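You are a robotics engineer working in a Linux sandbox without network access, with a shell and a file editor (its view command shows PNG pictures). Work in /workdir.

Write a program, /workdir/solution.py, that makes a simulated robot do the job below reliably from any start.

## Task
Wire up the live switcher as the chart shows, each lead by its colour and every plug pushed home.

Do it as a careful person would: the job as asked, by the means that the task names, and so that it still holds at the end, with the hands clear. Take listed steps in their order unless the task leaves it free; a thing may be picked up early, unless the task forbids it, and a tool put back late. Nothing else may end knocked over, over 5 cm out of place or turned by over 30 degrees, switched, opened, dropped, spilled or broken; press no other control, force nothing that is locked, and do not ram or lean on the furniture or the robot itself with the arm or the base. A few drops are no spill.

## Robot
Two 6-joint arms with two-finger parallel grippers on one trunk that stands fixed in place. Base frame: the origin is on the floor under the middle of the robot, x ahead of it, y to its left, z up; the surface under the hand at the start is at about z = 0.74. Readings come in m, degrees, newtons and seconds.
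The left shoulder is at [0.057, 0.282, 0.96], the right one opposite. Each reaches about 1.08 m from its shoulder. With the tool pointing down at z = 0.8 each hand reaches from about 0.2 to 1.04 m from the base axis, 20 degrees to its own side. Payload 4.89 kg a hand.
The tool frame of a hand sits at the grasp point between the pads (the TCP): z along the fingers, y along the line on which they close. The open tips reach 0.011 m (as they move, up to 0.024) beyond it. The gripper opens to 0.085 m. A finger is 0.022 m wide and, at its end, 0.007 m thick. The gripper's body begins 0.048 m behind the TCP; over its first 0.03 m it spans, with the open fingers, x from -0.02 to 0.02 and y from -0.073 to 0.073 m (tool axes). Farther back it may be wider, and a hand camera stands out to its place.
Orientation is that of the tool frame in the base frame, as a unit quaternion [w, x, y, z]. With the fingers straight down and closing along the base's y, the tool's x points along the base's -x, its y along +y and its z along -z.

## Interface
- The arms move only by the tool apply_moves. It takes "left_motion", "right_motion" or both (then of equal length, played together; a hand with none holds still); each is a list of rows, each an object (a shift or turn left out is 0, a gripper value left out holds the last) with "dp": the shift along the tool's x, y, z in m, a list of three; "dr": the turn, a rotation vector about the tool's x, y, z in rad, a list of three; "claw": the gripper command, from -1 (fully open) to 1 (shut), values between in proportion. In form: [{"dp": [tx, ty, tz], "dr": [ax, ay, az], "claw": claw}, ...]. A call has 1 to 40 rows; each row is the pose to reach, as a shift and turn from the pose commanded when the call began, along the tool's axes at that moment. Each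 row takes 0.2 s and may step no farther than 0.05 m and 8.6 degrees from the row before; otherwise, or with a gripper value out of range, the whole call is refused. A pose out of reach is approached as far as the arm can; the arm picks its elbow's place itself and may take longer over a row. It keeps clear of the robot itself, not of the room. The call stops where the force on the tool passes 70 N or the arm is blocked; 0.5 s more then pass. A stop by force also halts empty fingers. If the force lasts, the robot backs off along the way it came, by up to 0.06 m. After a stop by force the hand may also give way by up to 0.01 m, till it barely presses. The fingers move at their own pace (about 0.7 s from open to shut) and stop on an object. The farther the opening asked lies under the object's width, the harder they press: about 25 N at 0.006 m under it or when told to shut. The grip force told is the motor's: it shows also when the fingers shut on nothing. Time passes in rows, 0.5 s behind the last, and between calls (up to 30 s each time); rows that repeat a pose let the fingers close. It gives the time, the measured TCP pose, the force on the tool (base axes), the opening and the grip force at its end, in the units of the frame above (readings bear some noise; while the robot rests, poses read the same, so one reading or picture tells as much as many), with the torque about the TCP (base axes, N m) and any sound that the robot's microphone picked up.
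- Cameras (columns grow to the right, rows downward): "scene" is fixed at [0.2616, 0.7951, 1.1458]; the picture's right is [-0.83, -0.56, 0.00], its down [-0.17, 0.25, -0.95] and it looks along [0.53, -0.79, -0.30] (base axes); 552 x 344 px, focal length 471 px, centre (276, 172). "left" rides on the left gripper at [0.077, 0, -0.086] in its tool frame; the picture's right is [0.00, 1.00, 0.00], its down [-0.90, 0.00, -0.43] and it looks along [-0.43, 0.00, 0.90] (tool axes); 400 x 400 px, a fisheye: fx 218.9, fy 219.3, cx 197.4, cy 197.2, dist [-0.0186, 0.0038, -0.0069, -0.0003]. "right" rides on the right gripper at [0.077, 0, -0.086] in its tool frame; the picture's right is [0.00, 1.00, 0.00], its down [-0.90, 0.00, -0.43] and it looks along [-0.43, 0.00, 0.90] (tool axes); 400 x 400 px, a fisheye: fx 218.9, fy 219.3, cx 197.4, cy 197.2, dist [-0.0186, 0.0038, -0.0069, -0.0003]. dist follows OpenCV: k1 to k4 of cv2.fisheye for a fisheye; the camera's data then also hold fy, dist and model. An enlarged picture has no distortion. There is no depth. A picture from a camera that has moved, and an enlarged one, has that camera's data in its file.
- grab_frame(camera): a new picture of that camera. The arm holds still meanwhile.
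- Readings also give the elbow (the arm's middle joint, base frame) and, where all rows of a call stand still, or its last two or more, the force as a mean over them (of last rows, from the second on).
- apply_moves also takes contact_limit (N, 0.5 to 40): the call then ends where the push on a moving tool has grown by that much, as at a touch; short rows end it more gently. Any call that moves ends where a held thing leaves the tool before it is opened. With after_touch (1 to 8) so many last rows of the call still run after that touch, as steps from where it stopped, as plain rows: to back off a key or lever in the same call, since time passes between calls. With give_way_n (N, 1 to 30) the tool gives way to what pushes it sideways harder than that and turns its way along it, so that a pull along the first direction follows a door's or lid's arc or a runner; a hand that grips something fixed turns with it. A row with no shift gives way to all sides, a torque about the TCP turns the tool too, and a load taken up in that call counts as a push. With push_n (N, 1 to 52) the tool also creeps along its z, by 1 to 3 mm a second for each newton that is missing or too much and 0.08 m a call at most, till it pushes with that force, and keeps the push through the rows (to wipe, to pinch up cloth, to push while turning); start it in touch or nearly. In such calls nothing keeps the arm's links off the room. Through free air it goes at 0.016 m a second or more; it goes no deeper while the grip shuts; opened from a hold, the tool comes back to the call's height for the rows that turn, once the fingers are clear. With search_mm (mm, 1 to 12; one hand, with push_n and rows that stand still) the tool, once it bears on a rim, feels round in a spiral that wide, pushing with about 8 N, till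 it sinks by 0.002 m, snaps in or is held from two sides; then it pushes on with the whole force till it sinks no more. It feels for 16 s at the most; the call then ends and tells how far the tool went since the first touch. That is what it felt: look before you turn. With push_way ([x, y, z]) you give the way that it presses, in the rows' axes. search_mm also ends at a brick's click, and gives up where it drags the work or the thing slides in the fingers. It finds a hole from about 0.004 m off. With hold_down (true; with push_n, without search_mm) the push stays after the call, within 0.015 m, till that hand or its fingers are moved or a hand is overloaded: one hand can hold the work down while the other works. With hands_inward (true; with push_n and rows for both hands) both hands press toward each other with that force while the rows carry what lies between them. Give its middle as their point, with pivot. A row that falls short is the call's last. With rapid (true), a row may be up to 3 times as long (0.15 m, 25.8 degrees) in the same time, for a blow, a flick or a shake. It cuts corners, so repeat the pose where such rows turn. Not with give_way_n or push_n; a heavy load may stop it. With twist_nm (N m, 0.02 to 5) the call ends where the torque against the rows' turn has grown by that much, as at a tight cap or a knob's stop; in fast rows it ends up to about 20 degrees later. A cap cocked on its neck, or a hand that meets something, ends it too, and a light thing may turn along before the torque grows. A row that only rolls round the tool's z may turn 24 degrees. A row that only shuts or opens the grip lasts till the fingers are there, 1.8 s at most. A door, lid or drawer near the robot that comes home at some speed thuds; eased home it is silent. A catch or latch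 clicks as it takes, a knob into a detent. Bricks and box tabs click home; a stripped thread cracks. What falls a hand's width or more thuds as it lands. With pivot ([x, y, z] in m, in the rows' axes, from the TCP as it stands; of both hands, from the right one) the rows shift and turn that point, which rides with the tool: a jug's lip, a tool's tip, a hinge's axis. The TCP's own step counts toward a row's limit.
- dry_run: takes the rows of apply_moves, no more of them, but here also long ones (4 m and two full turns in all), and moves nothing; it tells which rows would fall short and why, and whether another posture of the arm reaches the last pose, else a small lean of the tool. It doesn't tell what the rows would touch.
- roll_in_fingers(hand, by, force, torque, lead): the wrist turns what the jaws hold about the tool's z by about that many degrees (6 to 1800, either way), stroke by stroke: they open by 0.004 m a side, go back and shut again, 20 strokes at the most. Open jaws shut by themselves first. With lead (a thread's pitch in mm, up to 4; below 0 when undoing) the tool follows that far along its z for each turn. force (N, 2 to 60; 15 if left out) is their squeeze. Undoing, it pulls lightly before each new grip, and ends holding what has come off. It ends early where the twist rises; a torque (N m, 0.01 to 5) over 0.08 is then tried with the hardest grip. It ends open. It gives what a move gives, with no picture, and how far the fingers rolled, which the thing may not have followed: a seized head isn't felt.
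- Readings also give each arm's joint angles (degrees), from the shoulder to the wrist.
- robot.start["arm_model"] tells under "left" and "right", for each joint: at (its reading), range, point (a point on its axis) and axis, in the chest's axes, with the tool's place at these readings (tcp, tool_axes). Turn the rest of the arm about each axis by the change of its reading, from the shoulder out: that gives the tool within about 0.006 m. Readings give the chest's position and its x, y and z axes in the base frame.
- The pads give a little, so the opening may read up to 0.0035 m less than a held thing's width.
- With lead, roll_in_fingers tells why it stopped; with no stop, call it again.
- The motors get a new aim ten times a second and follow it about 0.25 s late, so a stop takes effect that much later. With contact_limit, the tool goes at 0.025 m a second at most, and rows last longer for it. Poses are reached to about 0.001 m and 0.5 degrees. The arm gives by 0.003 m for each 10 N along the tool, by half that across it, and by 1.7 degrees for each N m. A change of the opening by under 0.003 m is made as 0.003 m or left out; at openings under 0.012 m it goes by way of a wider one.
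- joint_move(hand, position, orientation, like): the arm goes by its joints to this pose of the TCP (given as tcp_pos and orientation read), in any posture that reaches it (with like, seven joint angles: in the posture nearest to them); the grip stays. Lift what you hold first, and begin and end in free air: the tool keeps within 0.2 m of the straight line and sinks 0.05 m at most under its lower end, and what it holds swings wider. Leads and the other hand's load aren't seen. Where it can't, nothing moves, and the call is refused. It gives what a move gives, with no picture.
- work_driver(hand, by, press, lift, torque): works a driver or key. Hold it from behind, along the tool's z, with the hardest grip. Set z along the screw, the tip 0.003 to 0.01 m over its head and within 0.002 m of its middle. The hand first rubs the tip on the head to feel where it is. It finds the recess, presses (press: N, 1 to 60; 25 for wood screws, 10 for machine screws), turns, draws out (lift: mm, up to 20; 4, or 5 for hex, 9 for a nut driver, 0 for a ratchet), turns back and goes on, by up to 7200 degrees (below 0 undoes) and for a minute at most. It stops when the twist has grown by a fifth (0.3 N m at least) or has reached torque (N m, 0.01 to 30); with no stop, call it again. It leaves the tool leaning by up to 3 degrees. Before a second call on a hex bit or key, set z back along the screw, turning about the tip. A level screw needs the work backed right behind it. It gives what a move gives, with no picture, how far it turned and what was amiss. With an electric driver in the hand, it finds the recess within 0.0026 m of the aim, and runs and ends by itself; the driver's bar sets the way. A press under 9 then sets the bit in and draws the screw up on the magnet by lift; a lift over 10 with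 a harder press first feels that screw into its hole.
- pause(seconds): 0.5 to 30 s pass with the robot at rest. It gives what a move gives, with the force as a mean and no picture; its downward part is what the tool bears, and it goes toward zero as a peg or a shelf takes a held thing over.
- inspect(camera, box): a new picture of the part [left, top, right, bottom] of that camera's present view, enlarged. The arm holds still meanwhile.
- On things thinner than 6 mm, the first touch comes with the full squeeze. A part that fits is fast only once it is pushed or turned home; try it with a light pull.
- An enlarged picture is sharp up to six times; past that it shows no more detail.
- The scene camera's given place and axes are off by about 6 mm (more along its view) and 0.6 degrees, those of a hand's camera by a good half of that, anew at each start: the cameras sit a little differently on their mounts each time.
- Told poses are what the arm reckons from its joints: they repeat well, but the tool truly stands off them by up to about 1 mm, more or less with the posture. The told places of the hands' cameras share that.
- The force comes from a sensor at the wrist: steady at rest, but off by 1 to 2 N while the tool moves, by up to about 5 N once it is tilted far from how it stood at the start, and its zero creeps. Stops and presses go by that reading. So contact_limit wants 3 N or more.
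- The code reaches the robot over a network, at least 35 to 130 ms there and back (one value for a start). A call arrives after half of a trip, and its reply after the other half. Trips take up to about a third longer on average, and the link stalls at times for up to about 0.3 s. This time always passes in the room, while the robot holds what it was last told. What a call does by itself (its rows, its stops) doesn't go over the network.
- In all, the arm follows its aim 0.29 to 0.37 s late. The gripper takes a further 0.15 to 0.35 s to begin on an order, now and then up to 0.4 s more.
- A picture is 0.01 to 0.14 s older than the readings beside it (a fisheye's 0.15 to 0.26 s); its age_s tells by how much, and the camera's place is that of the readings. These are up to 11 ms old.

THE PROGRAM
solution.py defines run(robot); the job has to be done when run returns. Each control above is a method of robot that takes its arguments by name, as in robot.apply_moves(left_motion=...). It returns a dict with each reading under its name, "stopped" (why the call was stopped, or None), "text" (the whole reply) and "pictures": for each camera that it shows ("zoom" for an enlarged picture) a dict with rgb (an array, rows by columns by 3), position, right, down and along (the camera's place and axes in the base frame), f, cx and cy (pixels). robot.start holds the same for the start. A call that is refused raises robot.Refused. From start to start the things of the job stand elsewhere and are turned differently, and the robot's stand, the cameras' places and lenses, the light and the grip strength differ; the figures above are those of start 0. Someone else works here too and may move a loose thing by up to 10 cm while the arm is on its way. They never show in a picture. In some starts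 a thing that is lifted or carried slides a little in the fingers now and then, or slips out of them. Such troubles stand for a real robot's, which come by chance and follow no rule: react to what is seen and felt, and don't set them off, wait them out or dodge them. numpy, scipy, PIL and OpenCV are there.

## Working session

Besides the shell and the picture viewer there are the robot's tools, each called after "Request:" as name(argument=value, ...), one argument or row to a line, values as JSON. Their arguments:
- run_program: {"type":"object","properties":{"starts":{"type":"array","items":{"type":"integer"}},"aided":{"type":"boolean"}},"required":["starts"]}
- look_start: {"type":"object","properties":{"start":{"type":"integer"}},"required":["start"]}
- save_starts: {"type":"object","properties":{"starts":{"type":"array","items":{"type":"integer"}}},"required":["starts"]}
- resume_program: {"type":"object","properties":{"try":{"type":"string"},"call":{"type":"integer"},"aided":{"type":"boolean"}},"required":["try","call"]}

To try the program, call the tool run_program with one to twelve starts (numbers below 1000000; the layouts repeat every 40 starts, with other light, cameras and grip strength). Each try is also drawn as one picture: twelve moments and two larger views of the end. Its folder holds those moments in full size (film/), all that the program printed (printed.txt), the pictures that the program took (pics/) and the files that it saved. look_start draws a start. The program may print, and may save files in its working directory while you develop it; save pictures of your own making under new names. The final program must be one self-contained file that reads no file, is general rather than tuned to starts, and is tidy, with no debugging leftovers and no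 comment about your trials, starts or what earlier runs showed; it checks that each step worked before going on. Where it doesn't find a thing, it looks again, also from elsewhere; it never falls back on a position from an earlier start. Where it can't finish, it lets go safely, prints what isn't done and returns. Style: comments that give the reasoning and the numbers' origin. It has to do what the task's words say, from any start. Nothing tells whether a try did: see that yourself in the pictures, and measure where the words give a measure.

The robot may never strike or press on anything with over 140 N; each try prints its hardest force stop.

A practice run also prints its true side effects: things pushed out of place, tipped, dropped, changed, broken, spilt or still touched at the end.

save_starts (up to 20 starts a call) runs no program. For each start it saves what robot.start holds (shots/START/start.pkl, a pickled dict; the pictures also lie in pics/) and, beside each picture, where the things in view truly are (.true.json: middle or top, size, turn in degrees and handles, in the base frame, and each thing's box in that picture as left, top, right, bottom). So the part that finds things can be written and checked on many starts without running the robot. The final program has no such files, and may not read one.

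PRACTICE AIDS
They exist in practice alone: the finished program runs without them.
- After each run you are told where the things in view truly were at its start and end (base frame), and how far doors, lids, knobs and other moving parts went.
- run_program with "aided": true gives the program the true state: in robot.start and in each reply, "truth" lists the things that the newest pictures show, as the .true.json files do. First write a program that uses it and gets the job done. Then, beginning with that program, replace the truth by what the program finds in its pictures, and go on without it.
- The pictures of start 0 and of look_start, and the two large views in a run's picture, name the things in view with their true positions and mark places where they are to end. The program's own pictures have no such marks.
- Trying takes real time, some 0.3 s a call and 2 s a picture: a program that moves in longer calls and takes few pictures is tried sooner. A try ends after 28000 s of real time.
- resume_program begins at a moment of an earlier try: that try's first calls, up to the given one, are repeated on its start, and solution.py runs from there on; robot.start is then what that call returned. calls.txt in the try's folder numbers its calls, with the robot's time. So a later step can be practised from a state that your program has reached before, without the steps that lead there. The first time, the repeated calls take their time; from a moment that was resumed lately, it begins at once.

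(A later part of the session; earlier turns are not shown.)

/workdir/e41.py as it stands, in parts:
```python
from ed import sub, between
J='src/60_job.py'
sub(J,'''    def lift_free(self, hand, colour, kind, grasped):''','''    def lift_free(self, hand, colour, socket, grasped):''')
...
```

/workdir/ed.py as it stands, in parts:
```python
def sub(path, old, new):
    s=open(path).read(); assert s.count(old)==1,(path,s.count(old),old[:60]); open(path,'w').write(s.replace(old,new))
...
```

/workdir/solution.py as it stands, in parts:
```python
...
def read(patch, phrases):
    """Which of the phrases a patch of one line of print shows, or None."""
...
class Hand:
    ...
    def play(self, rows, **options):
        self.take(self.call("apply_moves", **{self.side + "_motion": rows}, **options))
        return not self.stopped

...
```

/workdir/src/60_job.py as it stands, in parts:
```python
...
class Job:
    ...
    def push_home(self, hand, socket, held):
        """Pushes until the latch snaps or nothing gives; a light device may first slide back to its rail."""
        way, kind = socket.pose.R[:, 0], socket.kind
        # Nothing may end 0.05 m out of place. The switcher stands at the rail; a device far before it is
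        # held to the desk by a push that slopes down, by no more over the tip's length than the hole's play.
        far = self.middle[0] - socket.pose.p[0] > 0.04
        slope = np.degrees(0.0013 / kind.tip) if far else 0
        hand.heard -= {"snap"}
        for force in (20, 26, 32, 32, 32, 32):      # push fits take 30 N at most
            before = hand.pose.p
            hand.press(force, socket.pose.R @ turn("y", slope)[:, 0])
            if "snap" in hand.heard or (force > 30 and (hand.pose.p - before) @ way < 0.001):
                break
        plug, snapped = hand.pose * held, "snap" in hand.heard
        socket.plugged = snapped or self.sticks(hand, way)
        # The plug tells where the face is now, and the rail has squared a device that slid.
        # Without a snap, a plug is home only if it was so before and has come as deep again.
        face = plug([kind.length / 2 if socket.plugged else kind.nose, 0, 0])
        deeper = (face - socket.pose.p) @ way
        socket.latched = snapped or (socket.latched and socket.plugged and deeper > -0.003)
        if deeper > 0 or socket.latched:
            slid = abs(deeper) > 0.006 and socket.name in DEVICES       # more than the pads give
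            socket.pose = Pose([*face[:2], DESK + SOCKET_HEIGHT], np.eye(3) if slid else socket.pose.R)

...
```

```bash
cd /workdir; python3 - <<'E'
from ed import sub
sub('src/60_job.py', """held to the desk by a push that slopes down, by no more over the tip's length than the hole's play.""",
 """held to the desk by a push that slopes down: by the hole's play over the tip's length, as more would bind.""")
E
python3 build.py; awk 'length>120' solution.py; python3 - <<'E'
import ast,re,collections
s=open('/workdir/solution.py').read(); t=ast.parse(s)
names=[n.name for n in ast.walk(t) if isinstance(n,(ast.FunctionDef,ast.ClassDef))]+[a.id for n in t.body if isinstance(n,ast.Assign) for a in n.targets if isinstance(a,ast.Name)]
print([n for n in names if len(re.findall(r'\b'+n+r'\b',s))<2 and not n.startswith('__')])
E
cp solution.py solution_056.py; rm -rf src_056; cp -r src src_056; sed -n 455,605p solution.py; grep -n "def push_home" -A26 solution.py
```

```text
['run']
# A socket's frame sits in the mouth of its hole, x pointing in.

def hole_rim(kind, grown=0.0):
    """Corners of a hole's rim, in order round it."""
    half_y, half_z = np.array(kind.hole) / 2 + grown
    if kind.round:
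        return ring(0.0, half_y, half_z, 16)
    return np.array([[0, half_y, half_z], [0, -half_y, half_z], [0, -half_y, -half_z], [0, half_y, -half_z]])


def hole_outline(kind):
    rim = hole_rim(kind)
    return lambda view, pose: along_segments(view, pose, rim, np.roll(rim, -1, 0), 0.0007)


def hole_contrast(view, kind, places, yaw=0.0):
    """How much lighter (log) than the hole each half of the plate is, if a socket were at each place."""
    light = np.log(blur(view.rgb.mean(2), max(0.6, 0.0005 * view.scale(places.reshape(-1, 3).mean(0)))) + 8)

    def levels(points):
        return view.look_up(light, places[..., None, :] + points @ turn("z", yaw).T)

    hole = levels(np.vstack([hole_rim(kind, -0.0018), [0, 0, 0]])).max(-1)
    frame = hole_rim(kind, 0.0026)
    frame = frame if kind.round else np.vstack([frame, (frame + np.roll(frame, 1, 0)) / 2])
    return np.array([levels(frame[side * frame[:, 1] > -1e-6]).min(-1) - hole for side in (-1, 1)])


def socket_spots(view):
    """Dark holes in light plates at socket height: (contrast, place, kind), the clearest first."""
    places = grid(view.place[0] + np.arange(0.14, 0.5, 0.0015),
                  view.place[1] + np.arange(-0.15, 0.15, 0.001), [DESK + SOCKET_HEIGHT])
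    kinds = (HDMI, JACK)                # at this distance a USB hole looks like an HDMI one
    contrasts = np.array([hole_contrast(view, kind, places).min(0) for kind in kinds])
    best = contrasts.max(0) * view.shows(view.project(places))
    peaks = (best == ndimage.maximum_filter(best, 19)) & (best > 0.15)
    spots = zip(best[peaks], places[peaks], [kinds[k] for k in contrasts.argmax(0)[peaks]])
    return sorted(spots, key=lambda spot: -spot[0])


def face_yaw(view, place):
    """The turn of a device's face: that at which its level edges line up best."""
    light = np.log(blur(view.rgb.mean(2), 0.8) + 20)
    face = grid([0.0], np.arange(-0.034, 0.0341, 0.001), np.arange(-SOCKET_HEIGHT - 0.004, 0.034, 0.0004))
    yaws = np.arange(-30, 30.1, 0.5)
    sharpness = [np.sum(np.diff(view.look_up(light, Pose(place, turn("z", yaw))(face)).mean(0)) ** 2)
                 for yaw in yaws]
    return yaws[np.argmax(ndimage.gaussian_filter1d(sharpness, 1.5))]


def fit_socket(view, kind, guess, within):
    """The pose of the socket near a guess, and the share of its rim that is seen there."""
    steps = np.arange(-within, within + 1e-4, 0.0007)
    places = guess(grid(1.5 * steps, steps, [0.0]))
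    halves = hole_contrast(view, kind, places, guess.yaw)
    contrast = 0.7 * halves.max(0) + 0.3 * halves.min(0)        # a finger may hide one side
    if contrast.max() < 0.1:
        return guess, 0.0
    guess = Pose(places.reshape(-1, 3)[contrast.argmax()], guess.R)
    light = view.rgb.mean(2)
    plate = np.median(view.look_up(light, guess(hole_rim(kind, 0.0026))))
    return fit_pose(view, -np.minimum(light / plate, 1.2), hole_outline(kind), guess,
                    [0.005, 0.005, 1e-6, 1e-6, 1e-6, 1e-6], (0.0015, 0.001, 0.0006), 0.06)


# ---------------------------------------------------------------- reading labels and the chart

def line_of_text(ink, width=None):
    """Crops writing (1 on 0) to its extent and scales it to 14 pixels in height."""
    per_row = (ink > 0.5).sum(1)
    runs, _ = ndimage.label(per_row > 0.12 * per_row.max())
    rows = runs == 1 + np.bincount(runs, per_row)[1:].argmax()
    columns = np.flatnonzero((ink[rows] > 0.5).any(0))
    ink = ink[rows, columns[0]:columns[-1] + 1]
    width = width or max(8, round(14 * ink.shape[1] / ink.shape[0]))
    ink = blur(cv2.resize(ink, (width, 14), interpolation=cv2.INTER_AREA), 0.8)
    return (ink - ink.mean()) / (ink.std() + 1e-6)


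def unlikeness(seen, phrase):
    """Mean squared difference from the phrase in plain strokes, whose letters may stretch."""
    canvas = np.zeros((70, 45 * len(phrase)), np.uint8)
    cv2.putText(canvas, phrase, (8, 55), cv2.FONT_HERSHEY_SIMPLEX, 1.6, 255, 4, cv2.LINE_AA)
    drawn = line_of_text(canvas.astype(np.float32) / 255, seen.shape[1])
    costs = np.mean((seen.T[:, None] - drawn.T) ** 2, -1)
    best = np.r_[costs[0, :2], np.full(len(costs) - 2, np.inf)]
    for column in costs[1:]:        # each column seen moves on by one drawn column, or by 0 or 2 at a price
        earlier = np.r_[np.inf, np.inf, best]
        best = column + np.min([earlier[1:-1], earlier[2:] + 0.1, earlier[:-2] + 0.1], 0)
    return best[-2:].min() / len(costs)


def read(patch, phrases):
    """Which of the phrases a patch of one line of print shows, or None."""
    ground = np.median(np.r_[patch[0], patch[-1], patch[:, 0], patch[:, -1]])
    ink = np.abs(patch - ground)
    ink = np.clip(ink / (np.percentile(ink, 95) + 1e-6), 0, 1).astype(np.float32)
    if not (ink > 0.5).any():
        return None
    seen = line_of_text(ink)
    (first, phrase), (second, _) = sorted((unlikeness(seen, phrase), phrase) for phrase in phrases)[:2]
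    return phrase if first < 0.7 and second > 1.08 * first else None


def read_label(view, socket):
    """The word between a socket's plate and the top of its device."""
    face = grid([0.0], np.arange(0.0205, -0.0205, -0.0003), np.arange(0.0275, 0.0105, -0.0003))
    return read(view.look_up(view.rgb[..., 1], socket(face)).T, LABELS)


def sheet(view, pose, half_width, half_height, cell):
    """A picture redrawn as seen from straight before a pose's y-z plane, and each pixel's place."""
    places = pose(grid([0.0], -np.arange(-half_width, half_width, cell),
                       -np.arange(-half_height, half_height, cell)).swapaxes(0, 1))
    return view.look_up(view.rgb, places), places


def paper_tint(rgb, colour):
    paper = cv2.dilate(blur(rgb, 1.5), np.ones((25, 25), np.uint8))
    return tint(rgb, blur(paper, 6) + 1, colour)


def chart_bar(view, board, colour):
    """The middle of the line of this colour that is 0.09 m long and 0.007 m thick."""
    rgb, places = sheet(view, board, 0.28, 0.14, 0.0018)
    lines = cv2.blur(np.minimum(paper_tint(rgb, colour), 4), (51, 3))
    score = lines - np.maximum(np.roll(lines, 6, 0), np.roll(lines, -6, 0))
    return Pose(places.reshape(-1, 3)[score.argmax()], board.R)


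def read_box(view, box, colour, phrases):
    """The text inside a frame of this colour (0.15 by 0.04 m), or None if that isn't seen whole."""
    rgb, _ = sheet(view, box, 0.11, 0.045, 0.0006)
    for least in (0.7, 0.45, 0.25):     # blur pales a thin line
        frame = ndimage.binary_dilation(paper_tint(rgb, colour) > least, np.ones((3, 3)))
        areas, _ = ndimage.label(ndimage.binary_fill_holes(frame) & ~frame)
        sizes = np.bincount(areas.ravel(), minlength=2)[1:]
        if sizes.max() > 9000:          # well over half of a box
            break
    else:
        return None
    pixels = np.argwhere(areas == 1 + sizes.argmax())[:, ::-1]
    corners = [pixels[np.argmax(pixels @ way)] for way in ([-1, -1], [1, -1], [1, 1], [-1, 1])]
    flatten = cv2.getPerspectiveTransform(np.float32(corners), np.float32([[-2, -6], [302, -6], [302, 76], [-2, 76]]))
    return read(cv2.warpPerspective(rgb.mean(2), flatten, (300, 70)), phrases)


# ---------------------------------------------------------------- a hand with its camera

FULL_OPENING = 0.085

1182:    def push_home(self, hand, socket, held):
1183-        """Pushes until the latch snaps or nothing gives; a light device may first slide back to its rail."""
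1184-        way, kind = socket.pose.R[:, 0], socket.kind
1185-        # Nothing may end 0.05 m out of place. The switcher stands at the rail; a device far before it is
1186-        # held to the desk by a push that slopes down: by the hole's play over the tip's length, as more would bind.
1187-        far = self.middle[0] - socket.pose.p[0] > 0.04
1188-        slope = np.degrees(0.0013 / kind.tip) if far else 0
1189-        hand.heard -= {"snap"}
1190-        for force in (20, 26, 32, 32, 32, 32):      # push fits take 30 N at most
1191-            before = hand.pose.p
1192-            hand.press(force, socket.pose.R @ turn("y", slope)[:, 0])
1193-            if "snap" in hand.heard or (force > 30 and (hand.pose.p - before) @ way < 0.001):
1194-                break
1195-        plug, snapped = hand.pose * held, "snap" in hand.heard
1196-        socket.plugged = snapped or self.sticks(hand, way)
1197-        # The plug tells where the face is now, and the rail has squared a device that slid.
1198-        # Without a snap, a plug is home only if it was so before and has come as deep again.
1199-        face = plug([kind.length / 2 if socket.plugged else kind.nose, 0, 0])
1200-        deeper = (face - socket.pose.p) @ way
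1201-        socket.latched = snapped or (socket.latched and socket.plugged and deeper > -0.003)
1202-        if deeper > 0 or socket.latched:
1203-            slid = abs(deeper) > 0.006 and socket.name in DEVICES       # more than the pads give
1204-            socket.pose = Pose([*face[:2], DESK + SOCKET_HEIGHT], np.eye(3) if slid else socket.pose.R)
1205-
1206-    def insert(self, hand, colour, socket, grasped):
1207-        """Carries a held plug to its socket and pushes it home, with another aim after each miss."""
1208-        hand.carry(*self.route(hand.pose, before_socket(socket, grasped), CARRY_HEIGHT))
```

Request:
run_program(
  starts=[30000,30001,30002,30003,30004,30005,30006,30007,30008,30009],
)

```text
start 30000: the program ran to its end; ended at 581 s after 339 calls; force stops 0; side effects: none; picture: runs/056_start30000/film.png
truly, at the start (base frame, m): yellow lead middle [0.72, 0.262, 0.743]; yellow plug middle [0.843, 0.443, 0.746], turned -97.0 degrees; yellow plug middle [0.792, 0.056, 0.746], turned -97.0 degrees; green lead middle [0.66, 0.249, 0.744]; green plug middle [0.749, 0.338, 0.747], turned -101.0 degrees; green plug middle [0.723, 0.132, 0.747], turned -101.0 degrees; blue lead middle [0.65, -0.238, 0.743]; blue plug middle [0.694, -0.024, 0.746], turned -74.0 degrees; blue plug middle [0.799, -0.399, 0.746], turned -75.0 degrees; orange lead middle [0.679, -0.197, 0.743]; orange plug middle [0.772, -0.116, 0.745], turned -108.0 degrees; orange plug middle [0.712, -0.318, 0.745], turned -108.0 degrees; remote camera middle [0.92, 0.315, 0.817], turned -90.0 degrees; desk microphone middle [0.897, 0.172, 0.872], turned -86.0 degrees; recorder middle [0.909, -0.223, 0.775], turned -92.0 degrees; monitor middle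 [0.919, -0.37, 0.842], turned -90.0 degrees
truly, at the end (base frame, m): yellow lead middle [0.723, 0.136, 0.757]; yellow plug middle [0.835, 0.314, 0.78], turned -90.0 degrees; yellow plug middle [0.834, -0.042, 0.78], turned -90.0 degrees; green lead middle [0.741, 0.117, 0.77]; green plug middle [0.832, 0.167, 0.78], turned -87.0 degrees; green plug middle [0.845, 0.084, 0.78], turned -90.0 degrees; blue lead middle [0.707, -0.225, 0.757]; blue plug middle [0.834, -0.084, 0.78], turned -90.0 degrees; blue plug middle [0.833, -0.37, 0.78], turned -90.0 degrees; orange lead middle [0.744, -0.166, 0.767]; orange plug middle [0.834, -0.125, 0.78], turned -91.0 degrees; orange plug middle [0.826, -0.22, 0.78], turned -92.0 degrees; desk microphone middle [0.908, 0.171, 0.872], turned -86.0 degrees; recorder middle [0.912, -0.223, 0.775], turned -92.0 degrees; remote camera middle [0.921, 0.315, 0.817], turned -90.0 degrees; monitor middle [0.919, -0.37, 0.842], turned -90.0 degrees
chart: CAMERA OUT - yellow - SWITCHER CAM 2
chart: RECORDER USB - orange - SWITCHER USB
chart: MICROPHONE OUT - green - SWITCHER MIC
chart: MONITOR IN - blue - SWITCHER OUT
done: every plug is home

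start 30001: the program ran to its end; ended at 575 s after 330 calls; force stops 0; side effects: none; picture: runs/056_start30001/film.png
truly, at the start (base frame, m): yellow lead middle [0.646, 0.283, 0.743]; yellow plug middle [0.733, 0.483, 0.746], turned -87.0 degrees; yellow plug middle [0.756, 0.094, 0.746], turned -87.0 degrees; green lead middle [0.678, 0.297, 0.743]; green plug middle [0.773, 0.386, 0.747], turned -101.0 degrees; green plug middle [0.734, 0.18, 0.747], turned -101.0 degrees; blue lead middle [0.671, -0.179, 0.743]; blue plug middle [0.791, 0.004, 0.746], turned -97.0 degrees; blue plug middle [0.745, -0.384, 0.746], turned -97.0 degrees; orange lead middle [0.723, -0.18, 0.743]; orange plug middle [0.773, -0.067, 0.745], turned -82.0 degrees; orange plug middle [0.804, -0.275, 0.745], turned -82.0 degrees; desk microphone middle [0.902, 0.286, 0.872], turned -92.0 degrees; remote camera middle [0.92, 0.411, 0.817], turned -90.0 degrees
truly, at the end (base frame, m): yellow lead middle [0.723, 0.235, 0.758]; yellow plug middle [0.835, 0.411, 0.78], turned -90.0 degrees; yellow plug middle [0.834, 0.058, 0.78], turned -90.0 degrees; green lead middle [0.74, 0.233, 0.771]; green plug middle [0.829, 0.288, 0.78], turned -92.0 degrees; green plug middle [0.845, 0.184, 0.78], turned -90.0 degrees; blue lead middle [0.707, -0.125, 0.758]; blue plug middle [0.834, 0.016, 0.78], turned -90.0 degrees; blue plug middle [0.834, -0.27, 0.78], turned -90.0 degrees; orange lead middle [0.748, -0.073, 0.768]; orange plug middle [0.834, -0.025, 0.78], turned -91.0 degrees; orange plug middle [0.834, -0.126, 0.78], turned -90.0 degrees; desk microphone middle [0.905, 0.285, 0.872], turned -92.0 degrees; remote camera middle [0.921, 0.411, 0.817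], turned -90.0 degrees; recorder middle [0.92, -0.125, 0.775], turned -90.0 degrees; monitor middle [0.92, -0.27, 0.842], turned -90.0 degrees
chart: CAMERA OUT - yellow - SWITCHER CAM 2
chart: RECORDER USB - orange - SWITCHER USB
chart: MICROPHONE OUT - green - SWITCHER MIC
chart: MONITOR IN - blue - SWITCHER OUT
done: every plug is home

start 30002: the program ran to its end; ended at 630 s after 361 calls; force stops 0; side effects: none; picture: runs/056_start30002/film.png
truly, at the start (base frame, m): yellow lead middle [0.67, 0.136, 0.743]; yellow plug middle [0.804, 0.308, 0.746], turned -101.0 degrees; yellow plug middle [0.729, -0.074, 0.746], turned -101.0 degrees; green lead middle [0.743, 0.149, 0.743]; green plug middle [0.835, 0.241, 0.747], turned -99.0 degrees; green plug middle [0.803, 0.033, 0.747], turned -99.0 degrees; blue lead middle [0.669, -0.328, 0.743]; blue plug middle [0.778, -0.14, 0.746], turned -94.0 degrees; blue plug middle [0.755, -0.529, 0.746], turned -93.0 degrees; orange lead middle [0.703, -0.336, 0.743]; orange plug middle [0.772, -0.233, 0.745], turned -92.0 degrees; orange plug middle [0.766, -0.443, 0.745], turned -92.0 degrees
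truly, at the end (base frame, m): yellow lead middle [0.773, 0.036, 0.757]; yellow plug middle [0.885, 0.214, 0.78], turned -90.0 degrees; yellow plug middle [0.884, -0.141, 0.78], turned -90.0 degrees; green lead middle [0.786, 0.015, 0.772]; green plug middle [0.871, 0.068, 0.78], turned -87.0 degrees; green plug middle [0.895, -0.015, 0.78], turned -90.0 degrees; blue lead middle [0.757, -0.325, 0.758]; blue plug middle [0.884, -0.183, 0.78], turned -90.0 degrees; blue plug middle [0.883, -0.471, 0.78], turned -90.0 degrees; orange lead middle [0.798, -0.267, 0.767]; orange plug middle [0.884, -0.225, 0.78], turned -91.0 degrees; orange plug middle [0.884, -0.317, 0.78], turned -90.0 degrees; desk microphone middle [0.946, 0.072, 0.872], turned -87.0 degrees; remote camera middle [0.971, 0.215, 0.817], turned -90.0 degrees; recorder middle [0.97, -0.318, 0.775], turned -91.0 degrees; monitor middle [0.969, -0.47, 0.842], turned -90.0 degrees
chart: CAMERA OUT - yellow - SWITCHER CAM 2
chart: RECORDER USB - orange - SWITCHER USB
chart: MICROPHONE OUT - green - SWITCHER MIC
chart: MONITOR IN - blue - SWITCHER OUT
done: every plug is home

start 30003: the program ran to its end; ended at 673 s after 369 calls; force stops 0; side effects: none; picture: runs/056_start30003/film.png
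truly, at the start (base frame, m): yellow lead middle [0.73, 0.214, 0.743]; yellow plug middle [0.862, 0.387, 0.746], turned -101.0 degrees; yellow plug middle [0.787, 0.007, 0.746], turned -99.0 degrees; green lead middle [0.713, 0.136, 0.748]; green plug middle [0.748, 0.267, 0.748], turned -65.0 degrees; green plug middle [0.817, 0.07, 0.747], turned -62.0 degrees; blue lead middle [0.65, -0.298, 0.743]; blue plug middle [0.759, -0.109, 0.746], turned -93.0 degrees; blue plug middle [0.736, -0.498, 0.746], turned -93.0 degrees; orange lead middle [0.701, -0.347, 0.743]; orange plug middle [0.735, -0.227, 0.745], turned -74.0 degrees; orange plug middle [0.795, -0.429, 0.745], turned -74.0 degrees
truly, at the end (base frame, m): yellow lead middle [0.723, 0.087, 0.758]; yellow plug middle [0.834, 0.265, 0.78], turned -90.0 degrees; yellow plug middle [0.834, -0.091, 0.78], turned -90.0 degrees; green lead middle [0.748, 0.077, 0.766]; green plug middle [0.845, 0.121, 0.78], turned -91.0 degrees; green plug middle [0.845, 0.035, 0.78], turned -90.0 degrees; blue lead middle [0.707, -0.274, 0.758]; blue plug middle [0.834, -0.133, 0.78], turned -90.0 degrees; blue plug middle [0.834, -0.42, 0.78], turned -90.0 degrees; orange lead middle [0.749, -0.222, 0.768]; orange plug middle [0.834, -0.174, 0.78], turned -91.0 degrees; orange plug middle [0.835, -0.275, 0.78], turned -90.0 degrees; desk microphone middle [0.92, 0.121, 0.872], turned -90.0 degrees; remote camera middle [0.92, 0.265, 0.817], turned -90.0 degrees; recorder middle [0.92, -0.275, 0.775], turned -90.0 degrees; monitor middle [0.92, -0.42, 0.842], turned -90.0 degrees
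chart: CAMERA OUT - yellow - SWITCHER CAM 2
chart: RECORDER USB - orange - SWITCHER USB
chart: MICROPHONE OUT - green - SWITCHER MIC
chart: MONITOR IN - blue - SWITCHER OUT
done: every plug is home

start 30004: the program ran to its end; ended at 565 s after 355 calls; force stops 0; side effects: none; picture: runs/056_start30004/film.png
truly, at the start (base frame, m): yellow lead middle [0.684, 0.317, 0.743]; yellow plug middle [0.814, 0.493, 0.746], turned -99.0 degrees; yellow plug middle [0.755, 0.108, 0.746], turned -100.0 degrees; green lead middle [0.683, 0.282, 0.743]; green plug middle [0.772, 0.378, 0.747], turned -97.0 degrees; green plug middle [0.746, 0.169, 0.747], turned -96.0 degrees; blue lead middle [0.632, -0.149, 0.743]; blue plug middle [0.75, 0.034, 0.746], turned -96.0 degrees; blue plug middle [0.708, -0.354, 0.746], turned -96.0 degrees; orange lead middle [0.713, -0.111, 0.743]; orange plug middle [0.803, -0.026, 0.745], turned -104.0 degrees; orange plug middle [0.751, -0.229, 0.745], turned -104.0 degrees; monitor middle [0.919, -0.32, 0.842], turned -90.0 degrees; remote camera middle [0.92, 0.365, 0.817], turned -90.0 degrees; desk microphone middle [0.913, 0.234, 0.872], turned -91.0 degrees; recorder middle [0.919, -0.175, 0.775], turned -90.0 degrees
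truly, at the end (base frame, m): yellow lead middle [0.723, 0.186, 0.757]; yellow plug middle [0.834, 0.364, 0.78], turned -90.0 degrees; yellow plug middle [0.834, 0.008, 0.78], turned -90.0 degrees; green lead middle [0.747, 0.183, 0.773]; green plug middle [0.845, 0.232, 0.78], turned -91.0 degrees; green plug middle [0.845, 0.134, 0.78], turned -90.0 degrees; blue lead middle [0.707, -0.174, 0.758]; blue plug middle [0.834, -0.033, 0.78], turned -91.0 degrees; blue plug middle [0.834, -0.32, 0.78], turned -90.0 degrees; orange lead middle [0.749, -0.122, 0.767]; orange plug middle [0.834, -0.075, 0.78], turned -91.0 degrees; orange plug middle [0.834, -0.175, 0.78], turned -90.0 degrees; desk microphone middle [0.921, 0.232, 0.872], turned -90.0 degrees; remote camera middle [0.92, 0.364, 0.817], turned -90.0 degrees; recorder middle [0.92, -0.175, 0.775], turned -90.0 degrees; monitor middle [0.92, -0.32, 0.842], turned -90.0 degrees
chart: CAMERA OUT - yellow - SWITCHER CAM 2
chart: RECORDER USB - orange - SWITCHER USB
chart: MICROPHONE OUT - green - SWITCHER MIC
chart: MONITOR IN - blue - SWITCHER OUT
done: every plug is home

start 30005: the program ran to its end; ended at 588 s after 330 calls; force stops 0; side effects: none; picture: runs/056_start30005/film.png
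truly, at the start (base frame, m): yellow lead middle [0.681, 0.229, 0.743]; yellow plug middle [0.809, 0.4, 0.746], turned -101.0 degrees; yellow plug middle [0.761, 0.024, 0.746], turned -101.0 degrees; green lead middle [0.703, 0.26, 0.743]; green plug middle [0.799, 0.35, 0.747], turned -99.0 degrees; green plug middle [0.758, 0.143, 0.747], turned -100.0 degrees; blue lead middle [0.663, -0.241, 0.743]; blue plug middle [0.79, -0.062, 0.746], turned -100.0 degrees; blue plug middle [0.723, -0.447, 0.746], turned -98.0 degrees; orange lead middle [0.685, -0.242, 0.745]; orange plug middle [0.71, -0.121, 0.746], turned -71.0 degrees; orange plug middle [0.783, -0.322, 0.745], turned -74.0 degrees; desk microphone middle [0.888, 0.173, 0.872], turned -88.0 degrees; remote camera middle [0.919, 0.307, 0.817], turned -88.0 degrees
truly, at the end (base frame, m): yellow lead middle [0.719, 0.129, 0.757]; yellow plug middle [0.833, 0.305, 0.78], turned -88.0 degrees; yellow plug middle [0.834, -0.041, 0.78], turned -90.0 degrees; green lead middle [0.736, 0.116, 0.772]; green plug middle [0.821, 0.17, 0.78], turned -88.0 degrees; green plug middle [0.845, 0.085, 0.78], turned -90.0 degrees; blue lead middle [0.707, -0.224, 0.758]; blue plug middle [0.834, -0.083, 0.78], turned -90.0 degrees; blue plug middle [0.833, -0.37, 0.78], turned -90.0 degrees; orange lead middle [0.748, -0.17, 0.768]; orange plug middle [0.834, -0.124, 0.78], turned -92.0 degrees; orange plug middle [0.834, -0.221, 0.78], turned -89.0 degrees; desk microphone middle [0.896, 0.173, 0.872], turned -88.0 degrees; remote camera middle [0.919, 0.307, 0.817], turned -88.0 degrees; recorder middle [0.92, -0.221, 0.775], turned -90.0 degrees; monitor middle [0.919, -0.37, 0.842], turned -90.0 degrees
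chart: CAMERA OUT - yellow - SWITCHER CAM 2
chart: RECORDER USB - orange - SWITCHER USB
chart: MICROPHONE OUT - green - SWITCHER MIC
chart: MONITOR IN - blue - SWITCHER OUT
done: every plug is home

start 30006: the program ran to its end; ended at 609 s after 331 calls; force stops 0; side effects: none; picture: runs/056_start30006/film.png
truly, at the start (base frame, m): yellow lead middle [0.623, 0.283, 0.743]; yellow plug middle [0.674, 0.496, 0.746], turned -77.0 degrees; yellow plug middle [0.764, 0.116, 0.746], turned -77.0 degrees; green lead middle [0.657, 0.307, 0.743]; green plug middle [0.722, 0.419, 0.747], turned -84.0 degrees; green plug middle [0.743, 0.21, 0.747], turned -84.0 degrees; blue lead middle [0.65, -0.185, 0.743]; blue plug middle [0.69, 0.029, 0.746], turned -74.0 degrees; blue plug middle [0.798, -0.346, 0.746], turned -74.0 degrees; orange lead middle [0.715, -0.039, 0.743]; orange plug middle [0.774, 0.074, 0.745], turned -89.0 degrees; orange plug middle [0.777, -0.136, 0.745], turned -89.0 degrees; desk microphone middle [0.92, 0.28, 0.872], turned -90.0 degrees; remote camera middle [0.92, 0.415, 0.817], turned -90.0 degrees; switcher middle [0.92, 0.08, 0.78], turned -90.0 degrees
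truly, at the end (base frame, m): yellow lead middle [0.724, 0.236, 0.757]; yellow plug middle [0.835, 0.414, 0.78], turned -90.0 degrees; yellow plug middle [0.834, 0.058, 0.78], turned -90.0 degrees; green lead middle [0.747, 0.231, 0.77]; green plug middle [0.845, 0.28, 0.78], turned -90.0 degrees; green plug middle [0.845, 0.184, 0.78], turned -90.0 degrees; blue lead middle [0.707, -0.125, 0.758]; blue plug middle [0.834, 0.016, 0.78], turned -90.0 degrees; blue plug middle [0.834, -0.27, 0.78], turned -90.0 degrees; orange lead middle [0.752, -0.09, 0.766]; orange plug middle [0.834, -0.025, 0.78], turned -91.0 degrees; orange plug middle [0.834, -0.126, 0.78], turned -90.0 degrees; desk microphone middle [0.921, 0.28, 0.872], turned -90.0 degrees; remote camera middle [0.921, 0.415, 0.817], turned -90.0 degrees; recorder middle [0.92, -0.125, 0.775], turned -90.0 degrees; monitor middle [0.92, -0.27, 0.842], turned -90.0 degrees
chart: CAMERA OUT - yellow - SWITCHER CAM 2
chart: RECORDER USB - orange - SWITCHER USB
chart: MICROPHONE OUT - green - SWITCHER MIC
chart: MONITOR IN - blue - SWITCHER OUT
done: every plug is home

start 30007: the program ran to its end; ended at 572 s after 320 calls; force stops 0; side effects: none; picture: runs/056_start30007/film.png
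truly, at the start (base frame, m): yellow lead middle [0.615, 0.136, 0.743]; yellow plug middle [0.72, 0.328, 0.746], turned -92.0 degrees; yellow plug middle [0.707, -0.062, 0.746], turned -92.0 degrees; green lead middle [0.673, 0.113, 0.743]; green plug middle [0.709, 0.238, 0.747], turned -70.0 degrees; green plug middle [0.781, 0.04, 0.747], turned -70.0 degrees; blue lead middle [0.681, -0.276, 0.744]; blue plug middle [0.789, -0.086, 0.746], turned -92.0 degrees; blue plug middle [0.768, -0.475, 0.746], turned -93.0 degrees; orange lead middle [0.677, -0.325, 0.744]; orange plug middle [0.692, -0.201, 0.746], turned -64.0 degrees; orange plug middle [0.782, -0.395, 0.745], turned -68.0 degrees; remote camera middle [0.92, 0.265, 0.817], turned -90.0 degrees; desk microphone middle [0.911, 0.137, 0.872], turned -89.0 degrees
truly, at the end (base frame, m): yellow lead middle [0.723, 0.086, 0.757]; yellow plug middle [0.835, 0.264, 0.78], turned -90.0 degrees; yellow plug middle [0.834, -0.091, 0.78], turned -90.0 degrees; green lead middle [0.748, 0.082, 0.767]; green plug middle [0.844, 0.135, 0.78], turned -89.0 degrees; green plug middle [0.845, 0.035, 0.78], turned -90.0 degrees; blue lead middle [0.724, -0.29, 0.757]; blue plug middle [0.834, -0.133, 0.78], turned -90.0 degrees; blue plug middle [0.834, -0.42, 0.78], turned -90.0 degrees; orange lead middle [0.75, -0.233, 0.763]; orange plug middle [0.834, -0.175, 0.78], turned -91.0 degrees; orange plug middle [0.834, -0.275, 0.78], turned -90.0 degrees; desk microphone middle [0.92, 0.137, 0.872], turned -89.0 degrees; remote camera middle [0.921, 0.265, 0.817], turned -90.0 degrees; recorder middle [0.92, -0.275, 0.775], turned -90.0 degrees; monitor middle [0.92, -0.42, 0.842], turned -90.0 degrees
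chart: CAMERA OUT - yellow - SWITCHER CAM 2
chart: RECORDER USB - orange - SWITCHER USB
chart: MICROPHONE OUT - green - SWITCHER MIC
chart: MONITOR IN - blue - SWITCHER OUT
done: every plug is home

start 30008: the program ran to its end; ended at 572 s after 316 calls; force stops 0; side effects: none; picture: runs/056_start30008/film.png
truly, at the start (base frame, m): yellow lead middle [0.763, 0.217, 0.744]; yellow plug middle [0.887, 0.391, 0.746], turned -98.0 degrees; yellow plug middle [0.847, 0.024, 0.746], turned -91.0 degrees; green lead middle [0.749, 0.187, 0.745]; green plug middle [0.863, 0.237, 0.747], turned -123.0 degrees; green plug middle [0.776, 0.066, 0.747], turned -110.0 degrees; blue lead middle [0.68, -0.27, 0.743]; blue plug middle [0.812, -0.096, 0.746], turned -101.0 degrees; blue plug middle [0.741, -0.479, 0.746], turned -100.0 degrees; orange lead middle [0.74, -0.311, 0.743]; orange plug middle [0.799, -0.202, 0.745], turned -86.0 degrees; orange plug middle [0.812, -0.411, 0.745], turned -86.0 degrees
truly, at the end (base frame, m): yellow lead middle [0.779, 0.094, 0.758]; yellow plug middle [0.884, 0.264, 0.78], turned -90.0 degrees; yellow plug middle [0.884, -0.091, 0.78], turned -90.0 degrees; green lead middle [0.798, 0.068, 0.762]; green plug middle [0.893, 0.119, 0.78], turned -86.0 degrees; green plug middle [0.895, 0.034, 0.78], turned -89.0 degrees; blue lead middle [0.757, -0.275, 0.757]; blue plug middle [0.884, -0.133, 0.78], turned -90.0 degrees; blue plug middle [0.884, -0.421, 0.78], turned -90.0 degrees; orange lead middle [0.798, -0.218, 0.767]; orange plug middle [0.884, -0.175, 0.78], turned -92.0 degrees; orange plug middle [0.884, -0.268, 0.78], turned -90.0 degrees; desk microphone middle [0.968, 0.124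, 0.872], turned -86.0 degrees; remote camera middle [0.97, 0.265, 0.817], turned -90.0 degrees; recorder middle [0.97, -0.268, 0.775], turned -90.0 degrees; monitor middle [0.97, -0.42, 0.842], turned -90.0 degrees
chart: CAMERA OUT - yellow - SWITCHER CAM 2
chart: RECORDER USB - orange - SWITCHER USB
chart: MICROPHONE OUT - green - SWITCHER MIC
chart: MONITOR IN - blue - SWITCHER OUT
done: every plug is home

start 30009: the program ran to its end; ended at 558 s after 330 calls; force stops 0; side effects: none; picture: runs/056_start30009/film.png
truly, at the start (base frame, m): yellow lead middle [0.674, 0.206, 0.743]; yellow plug middle [0.768, 0.403, 0.746], turned -89.0 degrees; yellow plug middle [0.777, 0.013, 0.746], turned -89.0 degrees; green lead middle [0.68, 0.195, 0.743]; green plug middle [0.753, 0.303, 0.747], turned -88.0 degrees; green plug middle [0.76, 0.093, 0.747], turned -88.0 degrees; blue lead middle [0.683, -0.217, 0.743]; blue plug middle [0.794, -0.03, 0.746], turned -94.0 degrees; blue plug middle [0.767, -0.419, 0.746], turned -94.0 degrees; orange lead middle [0.697, -0.242, 0.743]; orange plug middle [0.774, -0.144, 0.745], turned -96.0 degrees; orange plug middle [0.752, -0.353, 0.745], turned -96.0 degrees
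truly, at the end (base frame, m): yellow lead middle [0.723, 0.136, 0.757]; yellow plug middle [0.834, 0.314, 0.78], turned -90.0 degrees; yellow plug middle [0.834, -0.041, 0.78], turned -90.0 degrees; green lead middle [0.748, 0.131, 0.77]; green plug middle [0.845, 0.18, 0.78], turned -90.0 degrees; green plug middle [0.845, 0.085, 0.78], turned -89.0 degrees; blue lead middle [0.707, -0.225, 0.757]; blue plug middle [0.834, -0.083, 0.78], turned -90.0 degrees; blue plug middle [0.834, -0.37, 0.78], turned -90.0 degrees; orange lead middle [0.749, -0.173, 0.767]; orange plug middle [0.834, -0.125, 0.78], turned -91.0 degrees; orange plug middle [0.834, -0.225, 0.78], turned -90.0 degrees; desk microphone middle [0.921, 0.18, 0.872], turned -90.0 degrees; remote camera middle [0.921, 0.315, 0.817], turned -90.0 degrees; recorder middle [0.92, -0.225, 0.775], turned -90.0 degrees; monitor middle [0.92, -0.37, 0.842], turned -90.0 degrees
chart: CAMERA OUT - yellow - SWITCHER CAM 2
chart: RECORDER USB - orange - SWITCHER USB
chart: MICROPHONE OUT - green - SWITCHER MIC
chart: MONITOR IN - blue - SWITCHER OUT
done: every plug is home
```

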